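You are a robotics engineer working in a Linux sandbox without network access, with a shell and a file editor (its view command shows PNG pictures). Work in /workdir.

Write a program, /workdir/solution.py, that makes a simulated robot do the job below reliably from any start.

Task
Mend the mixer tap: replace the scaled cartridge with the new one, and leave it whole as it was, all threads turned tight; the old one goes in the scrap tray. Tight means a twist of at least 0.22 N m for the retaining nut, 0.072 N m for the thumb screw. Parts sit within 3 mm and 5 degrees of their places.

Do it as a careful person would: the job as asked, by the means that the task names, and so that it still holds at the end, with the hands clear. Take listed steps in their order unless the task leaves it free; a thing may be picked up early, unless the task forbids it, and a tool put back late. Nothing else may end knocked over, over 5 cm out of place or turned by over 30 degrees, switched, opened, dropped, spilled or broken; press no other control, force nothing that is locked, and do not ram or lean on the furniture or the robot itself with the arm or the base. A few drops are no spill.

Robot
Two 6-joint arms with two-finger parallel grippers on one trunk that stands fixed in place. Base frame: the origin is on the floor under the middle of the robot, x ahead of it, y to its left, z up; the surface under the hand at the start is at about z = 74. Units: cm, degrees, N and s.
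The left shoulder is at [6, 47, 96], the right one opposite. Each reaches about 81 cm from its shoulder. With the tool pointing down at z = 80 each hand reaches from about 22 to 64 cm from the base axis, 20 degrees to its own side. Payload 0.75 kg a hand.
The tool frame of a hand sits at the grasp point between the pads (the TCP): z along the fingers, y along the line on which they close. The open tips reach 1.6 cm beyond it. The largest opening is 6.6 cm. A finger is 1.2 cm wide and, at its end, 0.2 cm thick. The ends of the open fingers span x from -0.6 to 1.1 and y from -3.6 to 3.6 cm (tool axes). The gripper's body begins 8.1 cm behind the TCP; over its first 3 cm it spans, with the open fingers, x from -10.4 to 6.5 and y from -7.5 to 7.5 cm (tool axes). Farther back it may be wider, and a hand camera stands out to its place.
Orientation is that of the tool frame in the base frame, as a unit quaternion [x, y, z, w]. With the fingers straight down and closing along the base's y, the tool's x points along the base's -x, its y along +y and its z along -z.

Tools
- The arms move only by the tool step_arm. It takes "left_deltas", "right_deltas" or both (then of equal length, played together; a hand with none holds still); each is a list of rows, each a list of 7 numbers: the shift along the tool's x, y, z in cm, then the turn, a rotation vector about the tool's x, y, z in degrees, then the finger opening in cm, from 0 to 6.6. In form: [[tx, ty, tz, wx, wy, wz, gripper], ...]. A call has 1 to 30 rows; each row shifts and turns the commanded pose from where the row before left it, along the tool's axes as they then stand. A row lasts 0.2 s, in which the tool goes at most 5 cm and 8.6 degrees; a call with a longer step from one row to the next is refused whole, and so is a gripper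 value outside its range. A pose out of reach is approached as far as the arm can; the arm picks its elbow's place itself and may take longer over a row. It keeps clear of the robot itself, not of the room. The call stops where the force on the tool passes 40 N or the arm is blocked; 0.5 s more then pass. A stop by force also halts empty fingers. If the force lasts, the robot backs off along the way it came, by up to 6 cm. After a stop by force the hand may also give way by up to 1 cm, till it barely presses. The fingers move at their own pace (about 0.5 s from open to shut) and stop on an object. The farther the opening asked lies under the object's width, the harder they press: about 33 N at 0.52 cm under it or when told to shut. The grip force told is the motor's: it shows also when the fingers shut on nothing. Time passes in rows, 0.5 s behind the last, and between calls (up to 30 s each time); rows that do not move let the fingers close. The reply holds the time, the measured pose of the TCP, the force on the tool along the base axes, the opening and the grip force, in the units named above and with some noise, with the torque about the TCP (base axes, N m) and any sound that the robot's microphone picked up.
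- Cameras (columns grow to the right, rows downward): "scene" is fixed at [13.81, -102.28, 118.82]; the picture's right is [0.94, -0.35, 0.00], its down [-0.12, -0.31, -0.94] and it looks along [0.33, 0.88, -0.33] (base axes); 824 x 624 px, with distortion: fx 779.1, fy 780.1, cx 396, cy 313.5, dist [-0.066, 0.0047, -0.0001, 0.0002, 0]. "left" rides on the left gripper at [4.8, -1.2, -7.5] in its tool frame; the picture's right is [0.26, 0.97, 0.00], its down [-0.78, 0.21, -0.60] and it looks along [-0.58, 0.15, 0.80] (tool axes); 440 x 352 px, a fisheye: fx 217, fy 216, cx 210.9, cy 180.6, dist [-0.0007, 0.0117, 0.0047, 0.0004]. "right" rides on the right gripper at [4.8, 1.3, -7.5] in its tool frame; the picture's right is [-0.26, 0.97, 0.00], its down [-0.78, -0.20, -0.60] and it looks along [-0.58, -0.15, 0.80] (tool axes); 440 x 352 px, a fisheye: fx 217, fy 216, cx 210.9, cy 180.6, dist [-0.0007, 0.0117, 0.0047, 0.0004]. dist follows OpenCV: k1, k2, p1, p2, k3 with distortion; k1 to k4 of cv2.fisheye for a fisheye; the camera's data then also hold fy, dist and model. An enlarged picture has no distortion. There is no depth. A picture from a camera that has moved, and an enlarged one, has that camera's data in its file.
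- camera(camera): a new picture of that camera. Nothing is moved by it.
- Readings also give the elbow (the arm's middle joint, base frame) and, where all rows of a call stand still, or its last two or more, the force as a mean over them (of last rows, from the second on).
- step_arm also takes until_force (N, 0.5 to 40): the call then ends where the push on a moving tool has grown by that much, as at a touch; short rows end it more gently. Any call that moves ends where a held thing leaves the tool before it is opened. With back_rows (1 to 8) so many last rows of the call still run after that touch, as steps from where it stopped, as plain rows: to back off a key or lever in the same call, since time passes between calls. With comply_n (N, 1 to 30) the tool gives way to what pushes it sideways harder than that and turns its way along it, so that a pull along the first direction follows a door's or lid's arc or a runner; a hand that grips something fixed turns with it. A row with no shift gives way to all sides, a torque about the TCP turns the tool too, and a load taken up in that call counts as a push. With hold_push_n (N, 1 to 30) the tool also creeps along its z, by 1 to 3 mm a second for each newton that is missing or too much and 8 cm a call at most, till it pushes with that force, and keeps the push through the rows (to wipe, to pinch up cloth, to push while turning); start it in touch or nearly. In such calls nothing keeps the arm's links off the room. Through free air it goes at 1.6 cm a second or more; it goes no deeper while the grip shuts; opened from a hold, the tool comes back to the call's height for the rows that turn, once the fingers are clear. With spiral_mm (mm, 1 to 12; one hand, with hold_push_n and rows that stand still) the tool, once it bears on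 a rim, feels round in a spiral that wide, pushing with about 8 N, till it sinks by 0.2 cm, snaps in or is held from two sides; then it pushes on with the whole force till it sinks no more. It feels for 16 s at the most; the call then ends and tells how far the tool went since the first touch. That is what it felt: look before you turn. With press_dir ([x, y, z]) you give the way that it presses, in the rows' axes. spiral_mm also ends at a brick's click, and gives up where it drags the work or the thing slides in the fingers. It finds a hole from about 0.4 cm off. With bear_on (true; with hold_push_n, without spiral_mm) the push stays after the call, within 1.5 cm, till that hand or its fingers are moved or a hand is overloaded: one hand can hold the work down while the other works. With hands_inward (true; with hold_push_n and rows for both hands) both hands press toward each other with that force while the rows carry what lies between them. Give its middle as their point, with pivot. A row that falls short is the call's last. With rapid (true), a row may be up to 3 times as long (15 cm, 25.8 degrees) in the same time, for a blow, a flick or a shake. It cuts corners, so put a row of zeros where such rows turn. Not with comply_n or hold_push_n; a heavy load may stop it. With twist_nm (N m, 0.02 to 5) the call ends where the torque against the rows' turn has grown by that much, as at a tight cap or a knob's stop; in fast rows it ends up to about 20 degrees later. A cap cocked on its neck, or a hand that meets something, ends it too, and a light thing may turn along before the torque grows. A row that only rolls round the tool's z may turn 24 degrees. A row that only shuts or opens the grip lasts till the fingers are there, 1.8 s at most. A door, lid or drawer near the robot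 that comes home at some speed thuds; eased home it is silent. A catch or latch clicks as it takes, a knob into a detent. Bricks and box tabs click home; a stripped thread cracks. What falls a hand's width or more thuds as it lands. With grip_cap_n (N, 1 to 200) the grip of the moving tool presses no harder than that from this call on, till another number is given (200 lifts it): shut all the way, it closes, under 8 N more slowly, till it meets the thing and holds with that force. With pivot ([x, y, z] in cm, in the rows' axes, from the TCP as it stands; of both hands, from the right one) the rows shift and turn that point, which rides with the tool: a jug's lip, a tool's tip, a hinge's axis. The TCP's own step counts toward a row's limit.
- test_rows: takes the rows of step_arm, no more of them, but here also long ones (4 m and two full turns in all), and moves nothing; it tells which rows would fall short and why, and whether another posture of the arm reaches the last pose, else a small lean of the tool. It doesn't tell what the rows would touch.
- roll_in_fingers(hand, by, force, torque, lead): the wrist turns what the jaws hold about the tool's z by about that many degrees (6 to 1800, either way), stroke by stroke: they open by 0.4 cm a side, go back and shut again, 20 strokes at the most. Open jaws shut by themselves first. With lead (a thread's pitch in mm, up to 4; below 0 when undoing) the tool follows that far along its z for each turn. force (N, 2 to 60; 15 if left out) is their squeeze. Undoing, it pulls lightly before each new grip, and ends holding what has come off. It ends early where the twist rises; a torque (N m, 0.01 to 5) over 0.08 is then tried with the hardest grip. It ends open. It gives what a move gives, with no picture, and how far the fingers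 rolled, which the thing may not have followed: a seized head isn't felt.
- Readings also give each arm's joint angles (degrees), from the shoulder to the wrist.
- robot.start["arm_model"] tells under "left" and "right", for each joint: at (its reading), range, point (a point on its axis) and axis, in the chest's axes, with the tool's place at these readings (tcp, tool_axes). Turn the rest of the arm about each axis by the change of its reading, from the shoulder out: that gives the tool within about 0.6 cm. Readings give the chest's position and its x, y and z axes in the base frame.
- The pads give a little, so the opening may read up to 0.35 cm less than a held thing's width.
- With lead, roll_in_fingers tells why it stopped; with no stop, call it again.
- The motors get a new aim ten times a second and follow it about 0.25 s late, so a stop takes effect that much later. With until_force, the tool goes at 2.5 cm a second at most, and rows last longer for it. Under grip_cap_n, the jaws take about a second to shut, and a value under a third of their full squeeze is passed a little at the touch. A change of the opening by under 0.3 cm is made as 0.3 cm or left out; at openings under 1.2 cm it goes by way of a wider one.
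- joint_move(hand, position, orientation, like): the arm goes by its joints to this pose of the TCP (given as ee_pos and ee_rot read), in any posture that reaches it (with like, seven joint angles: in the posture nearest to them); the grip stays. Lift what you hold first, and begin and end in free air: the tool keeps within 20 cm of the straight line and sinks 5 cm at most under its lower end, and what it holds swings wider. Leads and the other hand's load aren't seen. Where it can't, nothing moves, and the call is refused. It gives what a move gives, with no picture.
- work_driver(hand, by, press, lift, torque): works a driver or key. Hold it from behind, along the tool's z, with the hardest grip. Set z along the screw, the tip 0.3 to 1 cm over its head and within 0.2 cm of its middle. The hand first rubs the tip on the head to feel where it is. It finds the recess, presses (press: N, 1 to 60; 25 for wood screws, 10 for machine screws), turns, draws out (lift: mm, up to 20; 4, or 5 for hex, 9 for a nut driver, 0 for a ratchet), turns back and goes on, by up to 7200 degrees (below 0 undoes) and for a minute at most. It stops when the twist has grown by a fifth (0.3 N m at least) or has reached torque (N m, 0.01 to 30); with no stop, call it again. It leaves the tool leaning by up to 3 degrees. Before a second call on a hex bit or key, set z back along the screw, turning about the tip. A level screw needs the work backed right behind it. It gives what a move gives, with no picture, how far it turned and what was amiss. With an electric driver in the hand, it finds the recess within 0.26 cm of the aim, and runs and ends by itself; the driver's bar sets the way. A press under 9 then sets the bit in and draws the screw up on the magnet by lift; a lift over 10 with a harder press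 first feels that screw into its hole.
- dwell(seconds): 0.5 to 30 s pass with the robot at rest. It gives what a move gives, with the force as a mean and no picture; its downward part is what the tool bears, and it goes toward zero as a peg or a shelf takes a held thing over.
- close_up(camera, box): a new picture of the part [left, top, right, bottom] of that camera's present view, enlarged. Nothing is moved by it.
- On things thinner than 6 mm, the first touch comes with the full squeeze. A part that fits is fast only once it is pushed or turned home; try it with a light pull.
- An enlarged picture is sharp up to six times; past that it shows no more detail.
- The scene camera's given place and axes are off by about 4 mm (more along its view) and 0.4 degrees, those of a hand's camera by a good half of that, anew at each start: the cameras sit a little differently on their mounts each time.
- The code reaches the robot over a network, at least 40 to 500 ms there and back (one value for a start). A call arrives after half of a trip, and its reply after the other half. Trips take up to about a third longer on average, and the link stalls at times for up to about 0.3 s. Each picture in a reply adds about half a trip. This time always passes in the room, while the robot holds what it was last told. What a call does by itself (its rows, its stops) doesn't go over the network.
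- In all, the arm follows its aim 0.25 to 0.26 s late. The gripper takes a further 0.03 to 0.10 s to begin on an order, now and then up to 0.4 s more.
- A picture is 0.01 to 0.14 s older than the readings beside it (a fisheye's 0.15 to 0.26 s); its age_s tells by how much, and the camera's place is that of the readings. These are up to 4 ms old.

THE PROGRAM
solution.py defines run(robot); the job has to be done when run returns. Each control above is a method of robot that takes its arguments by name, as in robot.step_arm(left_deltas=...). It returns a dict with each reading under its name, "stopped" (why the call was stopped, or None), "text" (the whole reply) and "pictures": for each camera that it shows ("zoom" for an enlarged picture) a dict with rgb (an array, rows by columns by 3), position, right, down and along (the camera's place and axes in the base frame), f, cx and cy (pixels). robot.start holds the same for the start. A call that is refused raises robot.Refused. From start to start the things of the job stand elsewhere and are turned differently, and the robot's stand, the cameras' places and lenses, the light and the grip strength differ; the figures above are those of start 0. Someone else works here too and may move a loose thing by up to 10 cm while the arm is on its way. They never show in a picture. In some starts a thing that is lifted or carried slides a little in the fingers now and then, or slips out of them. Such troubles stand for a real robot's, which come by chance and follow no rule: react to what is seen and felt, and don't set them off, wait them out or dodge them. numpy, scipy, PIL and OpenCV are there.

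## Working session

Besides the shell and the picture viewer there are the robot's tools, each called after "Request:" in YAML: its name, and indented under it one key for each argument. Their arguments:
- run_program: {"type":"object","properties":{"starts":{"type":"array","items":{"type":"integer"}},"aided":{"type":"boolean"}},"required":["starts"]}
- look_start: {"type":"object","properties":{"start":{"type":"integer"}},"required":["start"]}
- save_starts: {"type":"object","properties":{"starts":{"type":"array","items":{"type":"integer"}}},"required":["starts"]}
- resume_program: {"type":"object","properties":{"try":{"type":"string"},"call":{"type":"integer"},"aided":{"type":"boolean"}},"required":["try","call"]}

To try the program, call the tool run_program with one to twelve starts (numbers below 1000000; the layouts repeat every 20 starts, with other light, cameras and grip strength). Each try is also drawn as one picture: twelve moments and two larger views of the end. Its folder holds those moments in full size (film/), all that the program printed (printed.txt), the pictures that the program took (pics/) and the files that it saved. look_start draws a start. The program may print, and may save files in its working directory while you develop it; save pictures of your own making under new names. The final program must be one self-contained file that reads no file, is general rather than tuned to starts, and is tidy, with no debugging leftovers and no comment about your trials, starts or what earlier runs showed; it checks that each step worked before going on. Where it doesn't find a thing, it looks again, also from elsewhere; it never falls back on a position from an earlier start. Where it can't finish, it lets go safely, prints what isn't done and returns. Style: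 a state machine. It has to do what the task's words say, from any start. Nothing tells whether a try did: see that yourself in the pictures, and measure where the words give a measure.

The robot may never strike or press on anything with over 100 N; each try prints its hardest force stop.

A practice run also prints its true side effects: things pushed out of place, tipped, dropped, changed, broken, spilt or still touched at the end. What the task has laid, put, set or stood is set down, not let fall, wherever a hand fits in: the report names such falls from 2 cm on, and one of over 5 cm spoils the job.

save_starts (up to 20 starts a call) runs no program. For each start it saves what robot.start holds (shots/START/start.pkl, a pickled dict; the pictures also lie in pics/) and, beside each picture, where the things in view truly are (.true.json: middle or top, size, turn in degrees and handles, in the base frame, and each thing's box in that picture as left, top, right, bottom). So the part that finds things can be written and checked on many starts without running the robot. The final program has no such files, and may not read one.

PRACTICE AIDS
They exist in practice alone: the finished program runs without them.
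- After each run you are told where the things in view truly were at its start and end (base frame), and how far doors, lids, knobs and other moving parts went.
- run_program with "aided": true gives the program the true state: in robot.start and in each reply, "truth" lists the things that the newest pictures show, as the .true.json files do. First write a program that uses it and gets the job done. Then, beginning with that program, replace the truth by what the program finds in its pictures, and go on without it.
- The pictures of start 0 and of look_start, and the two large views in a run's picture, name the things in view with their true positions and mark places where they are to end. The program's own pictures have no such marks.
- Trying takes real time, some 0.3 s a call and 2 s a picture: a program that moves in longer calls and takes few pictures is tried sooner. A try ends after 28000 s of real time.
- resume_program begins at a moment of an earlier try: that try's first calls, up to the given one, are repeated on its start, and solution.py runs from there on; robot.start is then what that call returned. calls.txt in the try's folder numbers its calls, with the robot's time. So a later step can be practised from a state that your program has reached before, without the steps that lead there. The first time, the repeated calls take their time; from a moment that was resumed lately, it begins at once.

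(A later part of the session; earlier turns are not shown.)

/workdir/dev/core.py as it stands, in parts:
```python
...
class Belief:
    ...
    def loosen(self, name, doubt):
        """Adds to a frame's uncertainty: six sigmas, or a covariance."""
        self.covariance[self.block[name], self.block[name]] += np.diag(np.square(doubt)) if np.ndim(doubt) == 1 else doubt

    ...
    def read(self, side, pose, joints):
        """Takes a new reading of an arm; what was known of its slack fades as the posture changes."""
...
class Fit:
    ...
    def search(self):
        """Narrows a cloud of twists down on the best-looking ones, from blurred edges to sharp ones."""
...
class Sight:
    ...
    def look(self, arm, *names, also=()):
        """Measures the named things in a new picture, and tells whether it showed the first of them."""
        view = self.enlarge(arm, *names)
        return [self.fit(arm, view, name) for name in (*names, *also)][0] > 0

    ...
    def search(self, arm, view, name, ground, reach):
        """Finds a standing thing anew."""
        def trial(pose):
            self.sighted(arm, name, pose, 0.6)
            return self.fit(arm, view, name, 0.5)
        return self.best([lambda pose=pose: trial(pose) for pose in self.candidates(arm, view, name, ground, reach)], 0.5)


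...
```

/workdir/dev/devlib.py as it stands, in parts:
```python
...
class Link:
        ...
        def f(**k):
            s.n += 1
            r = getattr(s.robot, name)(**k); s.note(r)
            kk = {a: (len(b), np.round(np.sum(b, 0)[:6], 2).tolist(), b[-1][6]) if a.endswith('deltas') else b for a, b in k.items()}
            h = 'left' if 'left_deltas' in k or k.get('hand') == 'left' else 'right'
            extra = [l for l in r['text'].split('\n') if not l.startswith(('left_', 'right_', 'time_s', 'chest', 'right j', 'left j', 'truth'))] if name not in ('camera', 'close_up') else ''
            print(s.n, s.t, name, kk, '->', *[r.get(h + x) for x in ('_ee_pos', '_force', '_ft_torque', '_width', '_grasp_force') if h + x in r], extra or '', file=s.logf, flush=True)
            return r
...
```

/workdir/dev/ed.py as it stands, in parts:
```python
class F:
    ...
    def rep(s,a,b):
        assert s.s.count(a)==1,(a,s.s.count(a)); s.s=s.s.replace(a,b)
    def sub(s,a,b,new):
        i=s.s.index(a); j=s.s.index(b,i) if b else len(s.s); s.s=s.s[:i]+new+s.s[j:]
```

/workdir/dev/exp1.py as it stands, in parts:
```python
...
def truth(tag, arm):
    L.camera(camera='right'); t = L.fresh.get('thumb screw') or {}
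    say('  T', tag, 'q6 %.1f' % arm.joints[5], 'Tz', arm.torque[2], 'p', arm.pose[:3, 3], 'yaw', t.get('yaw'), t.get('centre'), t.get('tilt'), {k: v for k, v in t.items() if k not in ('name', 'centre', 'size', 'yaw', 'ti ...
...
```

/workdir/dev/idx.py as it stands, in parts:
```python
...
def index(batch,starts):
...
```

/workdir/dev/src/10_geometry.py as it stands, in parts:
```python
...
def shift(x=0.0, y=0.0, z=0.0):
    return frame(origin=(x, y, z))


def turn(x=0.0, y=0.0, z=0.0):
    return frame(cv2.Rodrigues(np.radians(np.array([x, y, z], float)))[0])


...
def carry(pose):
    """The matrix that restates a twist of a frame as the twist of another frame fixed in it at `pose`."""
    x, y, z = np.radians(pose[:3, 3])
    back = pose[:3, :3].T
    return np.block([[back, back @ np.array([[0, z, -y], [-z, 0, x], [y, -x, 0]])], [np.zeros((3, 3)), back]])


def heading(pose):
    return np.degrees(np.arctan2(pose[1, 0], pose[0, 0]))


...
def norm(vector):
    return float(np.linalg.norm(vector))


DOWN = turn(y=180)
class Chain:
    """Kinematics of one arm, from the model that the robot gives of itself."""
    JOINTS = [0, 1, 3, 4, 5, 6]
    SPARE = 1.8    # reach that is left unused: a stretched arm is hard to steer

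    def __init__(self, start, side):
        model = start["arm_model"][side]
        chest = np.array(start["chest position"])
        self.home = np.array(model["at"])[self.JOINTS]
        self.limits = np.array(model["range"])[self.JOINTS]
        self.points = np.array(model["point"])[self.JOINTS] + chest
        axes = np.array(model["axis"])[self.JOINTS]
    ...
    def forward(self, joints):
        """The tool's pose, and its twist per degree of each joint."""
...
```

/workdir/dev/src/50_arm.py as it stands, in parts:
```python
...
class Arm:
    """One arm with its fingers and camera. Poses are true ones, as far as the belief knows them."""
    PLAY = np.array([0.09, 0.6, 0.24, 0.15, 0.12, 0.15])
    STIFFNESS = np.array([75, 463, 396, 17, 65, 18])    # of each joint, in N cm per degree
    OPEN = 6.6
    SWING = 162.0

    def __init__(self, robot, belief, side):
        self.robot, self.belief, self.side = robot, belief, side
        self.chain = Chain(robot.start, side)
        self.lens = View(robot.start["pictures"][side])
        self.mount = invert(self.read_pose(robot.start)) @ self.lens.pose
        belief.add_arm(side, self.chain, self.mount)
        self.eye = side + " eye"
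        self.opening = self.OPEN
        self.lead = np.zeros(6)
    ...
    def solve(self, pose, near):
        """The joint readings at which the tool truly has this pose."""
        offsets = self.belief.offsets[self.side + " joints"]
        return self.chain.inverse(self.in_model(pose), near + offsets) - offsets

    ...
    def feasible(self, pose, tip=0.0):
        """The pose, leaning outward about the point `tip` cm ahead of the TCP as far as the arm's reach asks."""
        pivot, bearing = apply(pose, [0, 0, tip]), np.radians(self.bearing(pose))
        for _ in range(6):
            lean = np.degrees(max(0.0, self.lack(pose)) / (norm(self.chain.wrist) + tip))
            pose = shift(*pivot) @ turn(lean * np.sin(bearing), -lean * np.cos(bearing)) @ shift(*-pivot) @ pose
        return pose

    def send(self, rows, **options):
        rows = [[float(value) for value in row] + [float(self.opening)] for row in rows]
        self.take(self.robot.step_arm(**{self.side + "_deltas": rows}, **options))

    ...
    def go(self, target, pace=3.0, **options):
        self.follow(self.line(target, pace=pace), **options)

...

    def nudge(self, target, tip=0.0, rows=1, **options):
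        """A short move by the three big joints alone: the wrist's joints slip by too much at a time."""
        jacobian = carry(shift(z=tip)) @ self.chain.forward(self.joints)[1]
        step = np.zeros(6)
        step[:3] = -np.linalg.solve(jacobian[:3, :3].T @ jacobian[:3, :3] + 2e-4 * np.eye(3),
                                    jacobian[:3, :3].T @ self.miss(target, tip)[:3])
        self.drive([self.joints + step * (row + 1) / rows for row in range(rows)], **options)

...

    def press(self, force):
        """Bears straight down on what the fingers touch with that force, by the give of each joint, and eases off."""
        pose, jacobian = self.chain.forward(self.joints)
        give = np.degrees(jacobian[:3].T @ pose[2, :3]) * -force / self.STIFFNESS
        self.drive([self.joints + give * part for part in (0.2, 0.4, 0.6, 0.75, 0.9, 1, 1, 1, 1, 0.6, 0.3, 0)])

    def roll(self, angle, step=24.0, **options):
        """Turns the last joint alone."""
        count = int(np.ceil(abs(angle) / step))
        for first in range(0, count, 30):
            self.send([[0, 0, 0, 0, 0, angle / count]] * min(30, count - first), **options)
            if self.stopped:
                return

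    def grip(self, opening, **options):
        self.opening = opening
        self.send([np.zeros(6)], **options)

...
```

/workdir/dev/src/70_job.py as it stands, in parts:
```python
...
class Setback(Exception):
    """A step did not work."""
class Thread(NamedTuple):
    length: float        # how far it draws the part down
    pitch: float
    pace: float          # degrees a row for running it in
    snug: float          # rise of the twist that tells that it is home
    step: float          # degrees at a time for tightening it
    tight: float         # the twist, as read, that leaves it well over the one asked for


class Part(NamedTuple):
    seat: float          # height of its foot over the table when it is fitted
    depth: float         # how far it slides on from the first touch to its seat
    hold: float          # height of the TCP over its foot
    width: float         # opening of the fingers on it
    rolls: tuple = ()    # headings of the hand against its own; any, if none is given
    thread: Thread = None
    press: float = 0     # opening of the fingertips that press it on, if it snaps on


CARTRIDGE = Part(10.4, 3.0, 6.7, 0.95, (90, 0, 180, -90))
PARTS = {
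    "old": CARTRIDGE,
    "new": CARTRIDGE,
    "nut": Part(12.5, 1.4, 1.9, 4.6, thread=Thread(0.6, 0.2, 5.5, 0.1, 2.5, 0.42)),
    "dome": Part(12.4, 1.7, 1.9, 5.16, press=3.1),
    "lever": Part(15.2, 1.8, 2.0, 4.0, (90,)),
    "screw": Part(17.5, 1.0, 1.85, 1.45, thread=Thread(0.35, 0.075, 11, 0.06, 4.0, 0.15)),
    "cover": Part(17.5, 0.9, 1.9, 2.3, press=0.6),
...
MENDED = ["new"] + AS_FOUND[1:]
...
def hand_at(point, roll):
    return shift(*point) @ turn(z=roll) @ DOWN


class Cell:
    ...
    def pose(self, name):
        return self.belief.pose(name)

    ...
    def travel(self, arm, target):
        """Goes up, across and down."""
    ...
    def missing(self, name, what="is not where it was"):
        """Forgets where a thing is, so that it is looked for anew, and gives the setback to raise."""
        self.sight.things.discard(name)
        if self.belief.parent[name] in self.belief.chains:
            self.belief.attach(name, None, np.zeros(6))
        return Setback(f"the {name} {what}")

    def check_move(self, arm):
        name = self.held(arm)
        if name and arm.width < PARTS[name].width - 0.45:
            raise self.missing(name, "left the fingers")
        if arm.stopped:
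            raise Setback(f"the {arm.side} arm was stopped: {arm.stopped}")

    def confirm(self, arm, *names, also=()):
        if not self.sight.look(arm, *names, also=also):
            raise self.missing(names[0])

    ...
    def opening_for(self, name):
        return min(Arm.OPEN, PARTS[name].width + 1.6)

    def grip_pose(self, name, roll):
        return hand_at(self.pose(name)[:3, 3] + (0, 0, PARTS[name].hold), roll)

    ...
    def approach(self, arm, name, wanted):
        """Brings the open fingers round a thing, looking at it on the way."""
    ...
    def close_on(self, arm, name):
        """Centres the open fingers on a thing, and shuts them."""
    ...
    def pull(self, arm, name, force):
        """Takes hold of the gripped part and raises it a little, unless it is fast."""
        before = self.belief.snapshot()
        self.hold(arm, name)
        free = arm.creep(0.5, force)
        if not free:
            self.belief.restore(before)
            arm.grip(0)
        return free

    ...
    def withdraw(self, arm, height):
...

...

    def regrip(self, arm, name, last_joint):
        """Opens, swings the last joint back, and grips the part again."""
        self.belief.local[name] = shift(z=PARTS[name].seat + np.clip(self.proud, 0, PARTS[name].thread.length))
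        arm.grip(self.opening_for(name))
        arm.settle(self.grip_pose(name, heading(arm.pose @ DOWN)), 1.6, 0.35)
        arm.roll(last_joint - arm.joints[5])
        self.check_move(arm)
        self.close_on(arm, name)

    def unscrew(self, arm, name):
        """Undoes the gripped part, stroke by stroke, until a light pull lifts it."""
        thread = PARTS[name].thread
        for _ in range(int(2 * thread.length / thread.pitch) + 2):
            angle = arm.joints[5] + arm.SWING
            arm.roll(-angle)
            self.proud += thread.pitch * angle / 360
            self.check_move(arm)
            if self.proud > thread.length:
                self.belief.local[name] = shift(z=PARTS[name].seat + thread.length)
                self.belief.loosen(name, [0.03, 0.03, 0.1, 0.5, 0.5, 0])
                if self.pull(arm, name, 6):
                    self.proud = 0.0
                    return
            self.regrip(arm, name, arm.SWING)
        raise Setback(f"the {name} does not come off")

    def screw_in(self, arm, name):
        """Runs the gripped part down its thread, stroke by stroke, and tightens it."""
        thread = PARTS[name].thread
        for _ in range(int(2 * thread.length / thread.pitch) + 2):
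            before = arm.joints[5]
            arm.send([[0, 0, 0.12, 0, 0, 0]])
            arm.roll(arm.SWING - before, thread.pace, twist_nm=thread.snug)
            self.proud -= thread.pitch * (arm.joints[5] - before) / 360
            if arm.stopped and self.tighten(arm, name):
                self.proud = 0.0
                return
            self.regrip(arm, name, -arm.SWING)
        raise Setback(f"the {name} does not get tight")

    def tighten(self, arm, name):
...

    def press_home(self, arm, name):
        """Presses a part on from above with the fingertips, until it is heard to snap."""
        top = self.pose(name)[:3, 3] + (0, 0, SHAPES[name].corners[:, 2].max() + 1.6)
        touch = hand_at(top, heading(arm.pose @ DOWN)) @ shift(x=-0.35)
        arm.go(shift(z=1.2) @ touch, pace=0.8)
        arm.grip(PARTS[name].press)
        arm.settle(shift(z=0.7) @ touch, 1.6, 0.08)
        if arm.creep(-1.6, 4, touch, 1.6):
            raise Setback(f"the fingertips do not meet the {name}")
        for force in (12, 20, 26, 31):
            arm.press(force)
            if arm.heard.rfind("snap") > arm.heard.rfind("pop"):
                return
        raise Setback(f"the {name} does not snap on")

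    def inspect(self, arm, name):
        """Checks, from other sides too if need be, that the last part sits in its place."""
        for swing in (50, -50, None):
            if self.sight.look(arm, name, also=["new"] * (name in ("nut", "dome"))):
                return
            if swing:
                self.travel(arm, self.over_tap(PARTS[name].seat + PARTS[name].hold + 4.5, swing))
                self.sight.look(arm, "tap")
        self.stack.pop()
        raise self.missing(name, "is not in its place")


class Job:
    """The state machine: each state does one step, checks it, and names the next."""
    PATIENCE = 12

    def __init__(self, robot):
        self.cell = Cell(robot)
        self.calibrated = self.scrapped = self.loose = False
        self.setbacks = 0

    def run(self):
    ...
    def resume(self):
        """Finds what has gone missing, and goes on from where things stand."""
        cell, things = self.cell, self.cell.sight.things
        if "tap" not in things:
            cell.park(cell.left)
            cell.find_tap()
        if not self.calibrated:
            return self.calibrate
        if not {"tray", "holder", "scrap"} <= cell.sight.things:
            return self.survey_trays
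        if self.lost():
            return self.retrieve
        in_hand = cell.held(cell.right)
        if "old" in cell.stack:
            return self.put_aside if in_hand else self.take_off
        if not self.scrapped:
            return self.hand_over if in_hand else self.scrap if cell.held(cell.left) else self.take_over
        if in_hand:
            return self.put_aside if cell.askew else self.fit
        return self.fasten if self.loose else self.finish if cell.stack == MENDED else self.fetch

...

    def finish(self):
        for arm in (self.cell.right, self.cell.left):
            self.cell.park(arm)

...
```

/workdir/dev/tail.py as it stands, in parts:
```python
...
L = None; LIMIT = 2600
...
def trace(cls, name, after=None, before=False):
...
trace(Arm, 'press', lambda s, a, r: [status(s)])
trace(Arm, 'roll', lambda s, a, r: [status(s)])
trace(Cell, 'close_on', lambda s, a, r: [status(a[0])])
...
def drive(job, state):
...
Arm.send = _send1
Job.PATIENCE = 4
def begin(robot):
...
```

```bash
cd /workdir/runs; cat > /tmp/a.py <<'E'
import glob,re
for d in sorted(glob.glob('/workdir/runs/019_*')+glob.glob('/workdir/runs/020_*')+glob.glob('/workdir/runs/025_*')):
    try: L=open(d+'/calls_log.txt').read().split('\n')
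    except: continue
    for i,l in enumerate(L):
        if 'heard: pop' in l or ('pop' in l and 'heard' in l):
            out=[]
            for m in L[max(0,i-7):i+1]:
                r=re.search(r"-> \[([^\]]*)\] \[([^\]]*)\] \[([^\]]*)\] (\S+) (\S+)",m)
                if r and float(r.group(5))>10: out.append('%s/%s'%(r.group(2).split(',')[2].strip(),r.group(1).split(',')[2].strip()))
            print(d[-12:],l.split()[0],'w',r.group(4) if r else '',' '.join(out), l[l.index('heard'):][:30])
E
python3 /tmp/a.py
```

```text
s/019_start1 29 w 2.18 7.5/93.09 -3.1/93.09 heard: pop']
s/019_start1 155 w 5.1 6.8/88.13 -5.8/88.13 -5.2/88.13 -2.0/88.67 heard: pop']
/019_start10 29 w 2.18 0.6/93.21 heard: pop']
/019_start10 37 w 2.18 0.0/93.19 -8.3/93.19 -4.1/93.19 -10.8/93.2 -8.3/93.19 -5.5/93.19 -10.0/93.2 -3.2/95.09 heard: pop']
/019_start10 153 w 5.1 3.5/88.42 -5.4/88.42 -2.2/88.63 heard: pop']
/019_start11 30 w 2.21 -1.1/93.76 heard: pop']
/019_start11 155 w 5.1 -0.8/88.48 heard: pop']
/019_start13 37 w 2.18 0.8/93.4 heard: pop']
/019_start13 166 w 5.12 0.2/88.32 heard: pop']
/019_start14 32 w 2.21 -0.2/93.67 heard: pop']
/019_start14 163 w 5.1 -0.2/88.52 -0.4/88.57 heard: pop']
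s/019_start2 33 w 2.18 -0.2/93.35 -3.1/93.59 heard: pop']
s/019_start2 160 w 5.1 6.3/88.83 -2.1/89.08 heard: pop']
s/019_start3 30 w 2.21 0.2/93.3 heard: pop']
s/019_start3 157 w 5.09 -0.9/88.11 heard: pop']
s/019_start5 31 w 2.18 2.4/93.37 2.3/93.38 -1.9/93.38 -5.5/93.4 heard: pop']
s/019_start5 41 w 2.18 -11.4/93.44 -15.6/93.45 -10.0/93.45 -12.7/93.45 -14.2/93.45 -16.8/93.49 -12.5/93.48 -2.0/96.33 heard: pop']
s/019_start5 162 w 5.1 0.1/88.47 -2.1/88.82 heard: pop']
s/019_start6 30 w 2.21 -0.8/93.67 heard: pop']
s/019_start6 154 w 5.1 0.1/88.43 -5.6/88.43 -1.5/88.64 heard: pop']
s/019_start7 31 w 2.19 6.6/93.25 -2.5/93.27 1.8/93.28 -2.3/93.28 -5.3/93.3 heard: pop']
s/019_start7 61 w 2.22 0.5/93.33 -4.1/93.35 0.5/93.35 -4.3/93.36 -3.4/93.78 heard: pop']
s/019_start7 192 w 5.1 0.7/88.45 0.9/88.47 -5.4/88.47 -6.0/88.49 heard: pop']
s/019_start8 30 w 2.22 0.1/93.24 heard: pop']
s/019_start8 159 w 5.11 7.7/88.28 -6.4/88.3 -4.4/88.3 -2.1/88.6 heard: pop']
s/019_start9 30 w 2.2 7.8/93.52 -0.3/93.54 -1.4/93.54 heard: pop']
s/019_start9 153 w 5.12 5.8/88.53 -1.0/88.55 -3.0/88.55 heard: pop']
s/020_start2 33 w 2.21 6.2/93.65 -1.8/93.65 0.7/93.98 heard: pop']
/020_start20 29 w 2.2 0.9/93.24 -1.7/93.23 heard: pop']
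/020_start23 29 w 2.17 4.5/92.91 0.1/92.9 heard: pop']
/020_start24 32 w 2.21 -0.1/93.26 heard: pop']
/020_start25 31 w 2.21 3.7/93.56 -1.3/93.58 heard: pop']
/020_start25 162 w 5.09 -0.2/89.03 heard: pop']
/020_start30 32 w 2.28 0.1/93.14 -6.1/93.14 -0.4/93.13 heard: pop']
/020_start32 30 w 2.2 7.2/93.31 -2.2/93.31 -1.6/93.64 heard: pop']
/020_start33 31 w 2.21 1.2/93.62 2.3/93.86 heard: pop']
/020_start34 31 w 2.2 0.5/93.42 -0.3/93.43 heard: pop']
/020_start35 31 w 2.2 1.4/93.2 -2.0/93.38 heard: pop']
/020_start36 29 w 2.2 0.2/93.23 -3.5/93.25 heard: pop']
s/020_start9 31 w 2.2 4.7/93.61 -5.8/93.63 -3.1/93.63 -0.7/94.06 heard: pop']
/025_start11 61 w 2.21 -0.6/93.39 -1.8/93.39 -0.9/93.39 -6.5/93.4 -2.9/93.97 heard: pop']
/025_start13 29 w 2.21 -1.0/93.49 heard: pop']
/025_start14 31 w 2.21 -1.0/93.57 -1.8/93.59 heard: pop']
s/025_start2 32 w 2.24 1.3/93.92 heard: pop']
/025_start22 34 w 2.23 2.8/93.57 -0.4/93.57 0.7/93.59 heard: pop']
/025_start22 46 w 2.23 -12.8/93.65 -13.8/93.68 -12.4/93.69 -5.3/93.62 -13.2/93.64 -13.9/93.66 -18.5/93.74 2.5/96.39 heard: pop']
s/025_start5 31 w 2.21 -0.3/93.72 heard: pop']
s/025_start7 33 w 2.19 1.4/93.22 -0.2/93.62 heard: pop']
s/025_start9 30 w 2.2 3.0/93.48 0.2/93.48 -1.4/93.5 heard: pop']
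```

```bash
cd /workdir/runs; for f in $(grep -l "screw_in right nut" */log.txt); do echo "--- $f"; awk '/screw_in right nut/{p=1} /tighten right nut/{p=0} p' $f | grep -E "roll|screw_in" | cut -c1-130; done 2>/dev/null | head -70; for f in $(grep -l "unscrew right nut" */log.txt | tail -6); do echo "--- $f"; awk '/unscrew right nut/{p=1} /STATE/{p=0} p' $f | grep -E "roll -|creep" | cut -c1-110; done | head -50
```

```text
--- 017_start0/log.txt
[373 678s] screw_in right nut
[375 682s]   roll 257.5 -> p[ 40.96 -12.44  88.66] F[-3.1 -4.4  1.3] Tz 0.04 q6 161.1 w 4.56 32.1  
[378 687s]   roll -323.77 -> p[ 41.08 -12.33  88.74] F[-3.4 -3.4  0.8] Tz -0.04 q6 -161.6 w 5.66 0.0  
[382 695s]   roll 324.65 -> p[ 40.92 -12.51  89.04] F[ 5.6  5.7 -0.1] Tz 0.06 q6 161.5 w 4.68 6.8  
[385 701s]   roll -324.07 -> p[ 40.88 -12.42  89.24] F[ 3.1  2.1 -1.7] Tz 0.02 q6 -161.6 w 5.69 0.0  
[388 707s]   roll 323.9 -> p[ 40.95 -12.48  88.65] F[-2.6 -2.4 -0.1] Tz 0.04 q6 161.0 w 4.68 6.1  
[391 713s]   roll -323.84 -> p[ 41.1  -12.51  88.72] F[-4.1 -3.9 -1. ] Tz 0.05 q6 -161.6 w 5.69 0.0  
[394 720s]   roll 323.9 -> p[ 41.34 -12.18  88.78] F[-0.5  0.5 -2.6] Tz -0.02 q6 161.1 w 4.2 6.5 stopped in row 14 (right hand): t
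[397 726s]   roll -323.11 -> p[ 44.71 -16.19  89.94] F[  1.1 -17.   13.5] Tz 0.04 q6 -161.9 w 5.42 0.0  
    cell.screw_in(arm, name)
  File "solution.py", line 1187, in screw_in
--- 019_start1/log.txt
[375 586s] screw_in right nut
[377 590s]   roll 160.64 -> p[ 41.3  -13.36  88.67] F[-7.4 -7.8  2.4] Tz 0.04 q6 161.3 w 4.59 32.3  
[379 594s]   roll -323.73 -> p[ 41.51 -13.22  88.68] F[-2.9 -3.7 -0.5] Tz -0.01 q6 -161.0 w 6.19 0.0  
[384 604s]   roll 323.85 -> p[ 41.29 -13.35  88.85] F[ 4.6  3.8 -1. ] Tz 0.02 q6 161.3 w 4.62 6.7  
[386 609s]   roll -323.81 -> p[ 41.35 -13.52  88.94] F[6.1 6.8 0.1] Tz -0.01 q6 -161.2 w 6.22 0.0  
[390 616s]   roll 323.78 -> p[ 41.31 -13.34  88.68] F[-0.8 -0.6 -0.2] Tz 0.02 q6 161.6 w 4.69 8.8  
[392 620s]   roll -323.84 -> p[ 41.35 -13.23  88.69] F[2.7 2.5 1.1] Tz 0.01 q6 -161.5 w 6.19 0.1  
[396 628s]   roll 323.78 -> p[ 41.29 -13.41  88.34] F[-1.  -0.5 -0.8] Tz -0.14 q6 121.3 w 4.62 7.2 stopped in row 14 (right hand):
--- 019_start11/log.txt
[349 664s] screw_in right nut
[351 668s]   roll 160.84 -> p[ 41.32 -20.11  88.88] F[-1.9 -2.2  0.2] Tz 0.03 q6 161.2 w 4.59 32.9  
[353 673s]   roll -324.18 -> p[ 41.4  -20.05  88.86] F[-3.1 -1.6  1.3] Tz -0.01 q6 -161.9 w 6.17 0.0  
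[357 683s]   roll 324.66 -> p[ 41.27 -20.17  88.86] F[ 7.   5.8 -0.1] Tz 0.05 q6 161.5 w 4.62 6.5  
[359 688s]   roll -323.99 -> p[ 41.01 -20.39  88.78] F[ 4.1  2.7 -1.2] Tz 0.06 q6 -161.9 w 6.22 0.1  
[364 699s]   roll 324.07 -> p[ 41.26 -20.23  88.71] F[5.1 4.2 0.8] Tz 0.05 q6 161.6 w 4.69 6.2  
[366 705s]   roll -324.11 -> p[ 41.18 -20.27  88.71] F[ 0.2  0.7 -2. ] Tz 0.04 q6 -161.8 w 6.19 0.1  
[370 714s]   roll 323.94 -> p[ 41.23 -20.19  88.38] F[-0.9 -1.   0.2] Tz -0.14 q6 126.6 w 4.7 8.4 stopped in row 14 (right hand): 
--- 019_start6/log.txt
[402 690s] screw_in right nut
[404 694s]   roll 161.59 -> p[38.99 -9.98 88.67] F[-4.  -4.7  4.5] Tz 0.0 q6 161.3 w 4.63 33.2  
[406 698s]   roll -323.95 -> p[39.18 -9.69 88.5 ] F[-4.8 -5.3  0.2] Tz 0.01 q6 -161.4 w 6.23 0.1  
[412 710s]   roll 323.68 -> p[ 38.93 -10.05  89.12] F[ 0.5 -0.2 -0.5] Tz 0.09 q6 161.2 w 4.69 7.9  
[414 714s]   roll -324.01 -> p[38.79 -9.87 89.22] F[ 1.   1.5 -1.9] Tz 0.0 q6 -161.6 w 6.17 0.2  
[419 724s]   roll 323.66 -> p[38.97 -9.97 88.54] F[-1.8 -2.   4.2] Tz 0.02 q6 161.0 w 4.62 4.8  
[421 728s]   roll -323.36 -> p[39.19 -9.99 88.55] F[-4.4 -5.8 -0.1] Tz -0.01 q6 -161.5 w 6.22 0.1  
[426 739s]   roll 323.64 -> p[38.94 -9.98 88.72] F[-0.2 -0.9  1.4] Tz -0.08 q6 130.1 w 4.63 6.0 stopped in row 14 (right hand): th
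--- 019_start7/log.txt
[406 695s] screw_in right nut
[408 699s]   roll 160.24 -> p[44.07 -8.57 88.83] F[-3.  -3.8  4.4] Tz 0.03 q6 161.3 w 4.59 33.4  
[410 704s]   roll -324.14 -> p[44.1  -8.52 88.39] F[-7.2 -6.4 -0.8] Tz 0.01 q6 -161.8 w 6.18 0.0  
[415 715s]   roll 324.24 -> p[44.1  -8.53 89.13] F[-0.3  1.3 -0.7] Tz 0.0 q6 161.6 w 4.62 7.2  
[417 720s]   roll -323.9 -> p[44.09 -8.52 89.21] F[ 1.4  1.  -2.1] Tz -0.02 q6 -161.7 w 6.21 0.0  
[422 732s]   roll 324.07 -> p[44.05 -8.63 88.25] F[-4.7 -3.4 -0.4] Tz 0.04 q6 161.5 w 4.62 5.4  
[424 737s]   roll -323.72 -> p[43.92 -8.88 88.03] F[-5.8 -5.1 -1. ] Tz 0.01 q6 -161.5 w 6.21 0.0  
[429 748s]   roll 323.79 -> p[44.05 -8.54 88.54] F[4.8 3.1 3.1] Tz -0.11 q6 143.4 w 4.62 5.7 stopped in row 14 (right hand): the t
--- 019_start8/log.txt
[369 604s] screw_in right nut
[371 608s]   roll 160.28 -> p[38.79 -7.95 88.82] F[-5.2 -4.7  5.2] Tz 0.01 q6 161.3 w 4.6 28.0  
[373 613s]   roll -323.68 -> p[39.02 -7.82 88.39] F[-1.9 -2.5  0.5] Tz 0.02 q6 -161.5 w 6.2 0.1  
[378 623s]   roll 323.53 -> p[38.76 -7.92 89.02] F[ 3.8  3.2 -0.6] Tz 0.03 q6 161.5 w 4.68 7.8  
[380 627s]   roll -323.53 -> p[38.79 -7.69 89.25] F[ 2.6  2.6 -2.8] Tz 0.01 q6 -161.1 w 6.16 0.1  
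[386 639s]   roll 323.58 -> p[38.76 -7.97 88.57] F[-5.4 -6.2  0.4] Tz 0.0 q6 161.7 w 4.6 5.7  
[388 644s]   roll -323.96 -> p[38.98 -7.76 88.67] F[1.4 1.5 1.8] Tz -0.01 q6 -161.5 w 6.2 0.1  
[392 650s]   roll 323.77 -> p[38.3  -7.58 88.28] F[1.2 2.  2. ] Tz -0.04 q6 -86.6 w 4.6 7.2 stopped in row 5 (right hand): the tor
--- 020_start25/log.txt
[370 933s] screw_in right nut
[372 939s]   roll 160.78 -> p[42.03 -9.06 88.63] F[-1.6 -2.2  7.6] Tz 0.05 q6 161.5 w 4.54 33.2  
[374 945s]   roll -324.02 -> p[42.17 -9.07 88.02] F[2.1 2.3 0. ] Tz 0.0 q6 -161.3 w 6.14 0.1  
[379 961s]   roll 323.56 -> p[42.02 -9.07 88.73] F[-2.2 -2.5  0.2] Tz 0.08 q6 161.4 w 4.67 9.1  
[381 967s]   roll -323.82 -> p[42.15 -8.86 88.79] F[5.  4.8 1.1] Tz -0.03 q6 -161.5 w 6.18 0.2  
[387 984s]   roll 323.67 -> p[42.02 -9.04 88.89] F[-8.8 -9.3 -0.1] Tz 0.02 q6 161.4 w 4.7 9.8  
[389 990s]   roll -323.8 -> p[42.17 -8.82 88.94] F[-0.1 -0.1 -0.1] Tz 0.02 q6 -161.4 w 6.18 0.0  
[395 1004s]   roll 323.88 -> p[ 42.95 -10.26  88.91] F[-2.8 -3.3 -0.2] Tz 0.01 q6 -74.9 w 4.29 2.2 stopped in row 5 (right hand): 
--- 019_start5/log.txt
[189 336s]   roll -316.76 -> p[41.45 -8.73 88.49] F[ 3.   3.3 -0.6] Tz -0.05 q6 -161.3 w 4.56 31.4  
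[195 348s]   roll -324.13 -> p[41.42 -8.74 88.75] F[6.9 7.3 1. ] Tz -0.05 q6 -161.0 w 4.62 30.9  
[199 358s]   roll -323.95 -> p[41.44 -8.73 88.96] F[ 1.6  2.3 -1.1] Tz -0.03 q6 -161.3 w 4.62 30.7  
[204 368s]   roll -324.32 -> p[41.48 -8.72 89.07] F[4.1 4.2 0.2] Tz 0.01 q6 -161.8 w 4.59 31.4  
[210 375s]   creep 0.5 6 -> True p[41.35 -8.88 89.78] F[11.  10.6 -1.8] Tz -0.05 q6 -162.3 w 4.59 31.1  
--- 019_start6/log.txt
[184 311s]   roll -316.2 -> p[ 39.26 -10.03  88.76] F[-0.6  0.8 -0.5] Tz -0.06 q6 -161.4 w 4.65 32.5  
[189 322s]   roll -324.12 -> p[ 39.09 -10.14  88.69] F[-0.1  0.2  6.8] Tz -0.02 q6 -161.3 w 4.61 32.8  
[195 333s]   roll -323.49 -> p[ 39.23 -10.04  88.94] F[1.5 2.2 0.2] Tz -0.03 q6 -161.3 w 4.59 32.7  
[202 346s]   roll -324.14 -> p[39.3  -9.98 88.99] F[ 2.3  1.1 -0.6] Tz 0.0 q6 -161.9 w 4.65 32.9  
[205 349s]   creep 0.5 6 -> True p[39.34 -9.92 89.75] F[ 5.6  7.7 -1.5] Tz 0.03 q6 -162.1 w 4.65 32.9  
--- 019_start7/log.txt
[220 395s]   roll -317.41 -> p[44.26 -8.55 88.49] F[0.3 0.3 2.6] Tz -0.06 q6 -161.4 w 4.59 32.9  
[226 408s]   roll -324.17 -> p[44.36 -8.54 88.68] F[6.4 8.2 0.7] Tz -0.07 q6 -161.4 w 4.65 33.1  
[233 421s]   roll -323.83 -> p[44.5  -8.47 89.3 ] F[ 2.9  3.  -0.1] Tz -0.03 q6 -161.3 w 4.59 33.2  
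[239 434s]   roll -324.77 -> p[44.34 -8.48 89.07] F[-3.7 -2.5  3.2] Tz -0.03 q6 -161.7 w 4.59 32.4  
[243 439s]   creep 0.5 6 -> True p[44.19 -8.59 89.53] F[ 5.5  5.4 -3.1] Tz -0.01 q6 -162.1 w 4.59 32.3  
--- 019_start8/log.txt
[187 332s]   roll -317.5 -> p[38.7  -7.72 88.5 ] F[0.6 0.8 2. ] Tz -0.06 q6 -161.5 w 4.56 27.1  
[194 345s]   roll -324.04 -> p[38.72 -7.72 88.76] F[-4.2 -5.5  0.3] Tz -0.01 q6 -161.8 w 4.64 27.7  
[200 356s]   roll -324.11 -> p[38.71 -7.76 89.09] F[ 1.2  1.7 -4.5] Tz -0.04 q6 -161.5 w 4.6 28.2  
[206 368s]   roll -323.63 -> p[38.69 -7.69 89.05] F[-4.9 -6.2  2.5] Tz -0.02 q6 -161.6 w 4.6 28.3  
[211 374s]   creep 0.5 6 -> True p[38.52 -7.7  89.65] F[ 7.1  7.1 -3.1] Tz 0.01 q6 -161.9 w 4.6 27.3  
--- 019_start9/log.txt
[175 327s]   roll -316.66 -> p[ 38.72 -14.03  88.56] F[0.  0.5 5.2] Tz 0.0 q6 -161.2 w 4.62 32.4  
[181 339s]   roll -324.07 -> p[ 38.56 -14.12  88.79] F[5.6 5.8 0. ] Tz -0.01 q6 -161.5 w 4.59 33.4  
[185 349s]   roll -323.96 -> p[ 38.58 -14.12  88.91] F[0.5 1.1 0.2] Tz -0.08 q6 -161.2 w 4.65 32.9  
[191 361s]   roll -323.59 -> p[ 38.58 -14.11  88.95] F[ 6.7  5.1 -1.5] Tz -0.01 q6 -161.2 w 4.59 32.7  
[195 365s]   creep 0.5 6 -> True p[ 38.48 -14.21  89.5 ] F[ 8.3  6.6 -1.7] Tz 0.04 q6 -161.6 w 4.59 33.1  
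--- 020_start25/log.txt
[190 458s]   roll -317.01 -> p[41.79 -8.83 88.38] F[ 0.  -0.9  8.8] Tz -0.05 q6 -161.2 w 4.54 33.1  
[196 476s]   roll -323.86 -> p[41.85 -8.81 88.77] F[ 6.3  6.8 -0.3] Tz -0.06 q6 -161.1 w 4.64 33.0  
[202 493s]   roll -323.72 -> p[41.83 -8.78 88.73] F[-0.3 -1.7  7.1] Tz -0.04 q6 -161.2 w 4.61 33.3  
[208 510s]   roll -323.69 -> p[41.7  -8.87 88.96] F[ 3.8  4.8 -1.3] Tz 0.0 q6 -161.4 w 4.58 32.5  
[211 517s]   creep 0.5 6 -> True p[41.62 -8.95 89.5 ] F[ 7.7  9.3 -2. ] Tz 0.02 q6 -161.8 w 4.58 32.7  
```

```bash
cd /workdir/dev; python3 - <<'E'
from ed import F
with F('src/10_geometry.py') as f:
    f.rep("SPARE = 1.8 ","SPARE = 1.4 ")
with F('src/50_arm.py') as f:
    f.sub("    def nudge(","    def press(",'''    def nudge(self, target, tip=0.0, spin=0.0):
        """A short move by the three big joints alone: the wrist's joints slip by too much at a time."""
        jacobian = carry(shift(z=tip)) @ self.chain.forward(self.joints)[1]
        step = np.r_[np.linalg.solve(jacobian[:3, :3].T @ jacobian[:3, :3] + 2e-4 * np.eye(3),
                                     -jacobian[:3, :3].T @ self.miss(target, tip)[:3]), 0, 0, spin]
        self.drive([self.joints + step / 2, self.joints + step])

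    def settle(self, target, tip=0.0, within=0.07):
        """Brings the point `tip` cm ahead of the TCP to its place, asking less as it goes on, and tells whether it did."""
        target, lag = self.feasible(target, tip), np.zeros(2)
        for attempt in range(20):
            miss, ease = self.miss(target, tip), min(1 + attempt / 8, 2.2)
            if norm(miss[3:]) > ease * (0.6 + 4 * within):
                self.go(target, pace=0.5)
            elif norm(miss[:2]) > ease * within or abs(miss[2]) > ease * max(within, 0.14):
                self.nudge(target, tip)
            else:
                return True
            lag = 0.8 * lag + self.miss(target, tip)[:2]
            if self.stopped or self.force[2] > 13 or norm(lag) > 1.1:
                break
        return False

    def creep(self, rise, force, over=None, tip=0.0, spin=0.0):
        """Goes up (or down) in short steps until something holds against it with that force, and then eases off.

        With `over`, a pose, it keeps above that; with `spin`, it turns by so much a step while it is held back.
        It tells whether it got all the way.
        """
        sign, goal = np.sign(rise), self.pose[2, 3] + rise
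        free, lag = 2.0, 0.0
        for _ in range(int(abs(rise) / self.STEP) + 12):
            before = self.pose
            if sign * (goal - before[2, 3]) < 0.05:
                return True
            length = min(self.STEP, abs(goal - before[2, 3]) + 0.04)
            base = before if over is None or lag > 0.15 else shift(z=before[2, 3] - over[2, 3]) @ over
            self.nudge(shift(z=sign * length) @ base, tip, spin * (lag > 0.3 and abs(self.joints[5] + spin) < self.SWING))
            gain, against = sign * (self.pose[2, 3] - before[2, 3]), -sign * self.force[2]
            lag = max(0.0, lag + length - gain)
            if gain > 0.6 * length and against < 6:
                free, lag = max(against, 1.0), 0.0
            elif self.stopped or against > free + force:
                break
        if not self.stopped:
            self.send([np.r_[self.pose[2, :3] * -sign * min(lag, 0.5 + force / 12), 0, 0, 0]])
        return sign * (goal - self.pose[2, 3]) < 0.05

''')
    f.rep("    SWING = 162.0\n","    SWING = 162.0\n    STEP = 0.2\n")
with F('src/70_job.py') as f:
    f.rep("    length: float        # how far it draws the part down\n    pitch: float\n","    turns: int           # from where it catches to its seat\n    pitch: float\n")
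    f.rep("    tight: float         # the twist, as read, that leaves it well over the one asked for\n",
          "    steps: int           # over so many of those the twist is read\n    tight: float         # the mean twist that leaves it well over the one asked for\n\n    @property\n    def length(self):\n        return self.turns * self.pitch\n")
    f.rep("    press: float = 0     # opening of the fingertips that press it on, if it snaps on\n","    press: float = 0     # opening of the fingertips that press it on, if it snaps on\n    room: float = 1.6    # how much wider the fingers open to get round it\n")
    f.rep("Thread(0.6, 0.2, 5.5, 0.1, 2.5, 0.42)","Thread(3, 0.2, 5.5, 0.1, 2.5, 3, 0.4)")
    f.rep("thread=Thread(0.35, 0.075, 11, 0.06, 4.0, 0.15))","thread=Thread(4, 0.075, 11, 0.06, 4.0, 8, 0.09), room=1.25)")
    f.rep("PARTS[name].width + 1.6)","PARTS[name].width + PARTS[name].room)")
    f.rep("        free = arm.creep(0.5, force)\n","        free = arm.creep(0.5, force, spin=-12 * bool(PARTS[name].press))\n")
    f.sub("    def regrip(","    def press_home(",'''    def regrip(self, arm, name, last_joint):
        """Lets go of a threaded part, swings the last joint back above it, and grips it again."""
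        self.belief.local[name] = shift(z=PARTS[name].seat + np.clip(self.proud, 0, PARTS[name].thread.length))
        arm.grip(self.opening_for(name))
        arm.nudge(shift(z=1.2) @ self.grip_pose(name, heading(arm.pose @ DOWN)), 1.6)
        arm.roll(last_joint - arm.joints[5])
        self.check_move(arm)
        self.belief.loosen("tap", [0.04, 0.04, 0, 0, 0, 0.3])
        self.sight.look(arm, "tap", name)
        self.close_on(arm, name)

    def stroke(self, arm, name, angle, **options):
        before = arm.joints[5]
        arm.roll(np.clip(before + angle, -arm.SWING, arm.SWING) - before, **options)
        self.proud -= PARTS[name].thread.pitch * (arm.joints[5] - before) / 360

    def unscrew(self, arm, name):
        """Undoes the gripped part, stroke by stroke, until a light pull lifts it."""
        thread = PARTS[name].thread
        for _ in range(2 * thread.turns + 2):
            self.stroke(arm, name, -360)
            self.check_move(arm)
            if self.proud > thread.length + thread.pitch / 8:
                self.belief.local[name] = shift(z=PARTS[name].seat + thread.length)
                self.belief.loosen(name, [0.03, 0.03, 0.1, 0.5, 0.5, 0])
                if self.pull(arm, name, 6):
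                    self.proud = 0.0
                    return
            self.regrip(arm, name, arm.SWING)
        raise Setback(f"the {name} does not come off")

    def screw_in(self, arm, name):
        """Runs the gripped part down its thread, stroke by stroke, and tightens it."""
        thread = PARTS[name].thread
        for _ in range(2 * thread.turns + 6):
            arm.send([[0, 0, 0.12, 0, 0, 0]])
            angle = 360 * self.proud / thread.pitch + 30 if self.proud > 0 else 120
            self.stroke(arm, name, angle, step=thread.pace, twist_nm=thread.snug)
            if self.proud < thread.pitch / 12 and self.tighten(arm, name):
                self.proud = 0.0
                return
            self.regrip(arm, name, -arm.SWING)
        raise Setback(f"the {name} does not get tight")

    def tighten(self, arm, name):
        """Turns a part on in small steps, reading the twist at rest after each, and tells whether it got tight."""
        thread, twists = PARTS[name].thread, []
        self.regrip(arm, name, min(arm.joints[5], 100))
        for count in range(1, 17):
            arm.send([[0, 0, 0, 0, 0, thread.step], np.zeros(6), np.zeros(6)])
            twists.append(arm.torque[2])
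            if count >= thread.steps and np.mean(twists[-thread.steps:]) > thread.tight:
                return True
            if count > 8 and np.mean(twists[-4:]) < 0.5 * thread.tight:
                break
        return False

''')
    f.rep('''        raise self.missing(name, "is not in its place")

''','''        raise self.missing(name, "is not in its place")

    def lever_angle(self, arm):
        """Measures how far the lever, which has some play on its stem, is turned from the spout."""
        self.belief.loosen("lever", [0, 0, 0, 0, 0, 3])
        self.travel(arm, hand_at(self.pose("tap")[:3, 3] + (0, 0, 23), heading(self.pose("tap")) + 90))
        self.confirm(arm, "tap", "lever")
        if not self.sight.look(arm, "lever"):
            raise Setback("the lever was not made out")
        return heading(self.belief.pose("lever", "tap"))

''')
    f.rep("self.finish if cell.stack == MENDED else self.fetch","self.straighten if cell.stack == MENDED else self.fetch")
    f.rep('''    def finish(self):
''','''    def straighten(self):
        cell, arm = self.cell, self.cell.right
        for _ in range(3):
            angle = cell.lever_angle(arm)
            if abs(angle) < 1.5:
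                return self.finish
            cell.approach(arm, "lever", heading(arm.pose @ DOWN))
            cell.close_on(arm, "lever")
            arm.roll(angle, 2)
            arm.grip(cell.opening_for("lever"))
            cell.belief.local["lever"] = cell.belief.local["lever"] @ turn(z=-angle)
            cell.withdraw(arm, 3.5)
        if abs(cell.lever_angle(arm)) > 4:
            raise Setback("the lever does not stay in line with the spout")
        return self.finish

    def finish(self):
''')
with F('tail.py') as f:
    f.rep("trace(Arm, 'roll',","trace(Cell, 'lever_angle', lambda s, a, r: [r, 'truth', L.truth.get('mixer lever', {}).get('yaw'), L.truth.get('mixer body', {}).get('yaw')])\ntrace(Arm, 'roll',")
    f.rep("Job.PATIENCE = 4","Job.PATIENCE = 6")
E
grep -n "nudge(\|creep(" src/*.py; cd ..; python3 dev/build.py dev/tail.py; cd dev; python3 chk.py
```

```text
src/50_arm.py:118:    def nudge(self, target, tip=0.0, spin=0.0):
src/50_arm.py:133:                self.nudge(target, tip)
src/50_arm.py:141:    def creep(self, rise, force, over=None, tip=0.0, spin=0.0):
src/50_arm.py:155:            self.nudge(shift(z=sign * length) @ base, tip, spin * (lag > 0.3 and abs(self.joints[5] + spin) < self.SWING))
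src/70_job.py:118:            arm.creep(0.6, 10)
src/70_job.py:289:        free = arm.creep(0.5, force, spin=-12 * bool(PARTS[name].press))
src/70_job.py:322:        if arm.creep(-1.8, 3, tip=tip):
src/70_job.py:398:            if arm.creep(max(rest, part.depth - 0.7) - height() - 0.1, 5, aim, tip):
src/70_job.py:401:                arm.creep(rest - height() - 0.5, 5, tip=tip)
src/70_job.py:411:        arm.nudge(shift(z=1.2) @ self.grip_pose(name, heading(arm.pose @ DOWN)), 1.6)
src/70_job.py:471:        if arm.creep(-1.6, 4, touch, 1.6):
long lines [363, 369, 393]
```

```bash
cd /workdir; ls; ls dev dev/src; wc -l dev/src/*; ls runs | tail -20
```

```text
dev
pics
runs
shots
solution.py
start0
dev:
ba1.py
ba2.py
ba3.py
ba4.py
ba5.py
ba6.py
base0.py
build.py
chk.py
core.py
devlib.py
e1.py
e10.py
e11.py
e2.py
e3.py
e4.py
e5.py
e6.py
e7.py
e8.py
e9.py
ed.py
exp1.py
id1.py
id2.py
id3.py
id3a.py
idx.py
kin0.py
lib0.py
mont.py
off.py
reg_search.py
src
src_v1
src_v2
src_v3
src_v4
tail.py
vis0.py

dev/src:
00_head.py
10_geometry.py
20_belief.py
30_shapes.py
40_vision.py
50_arm.py
60_sight.py
70_job.py
   13 dev/src/00_head.py
   97 dev/src/10_geometry.py
  110 dev/src/20_belief.py
  177 dev/src/30_shapes.py
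  194 dev/src/40_vision.py
  192 dev/src/50_arm.py
  111 dev/src/60_sight.py
  711 dev/src/70_job.py
 1605 total
020_start34
020_start35
020_start36
020_start9
021_start2
021_start34
022_start2
023_start2
024_start2
024_start25
024_start34
024_start9
025_start11
025_start13
025_start14
025_start2
025_start22
025_start5
025_start7
025_start9
```

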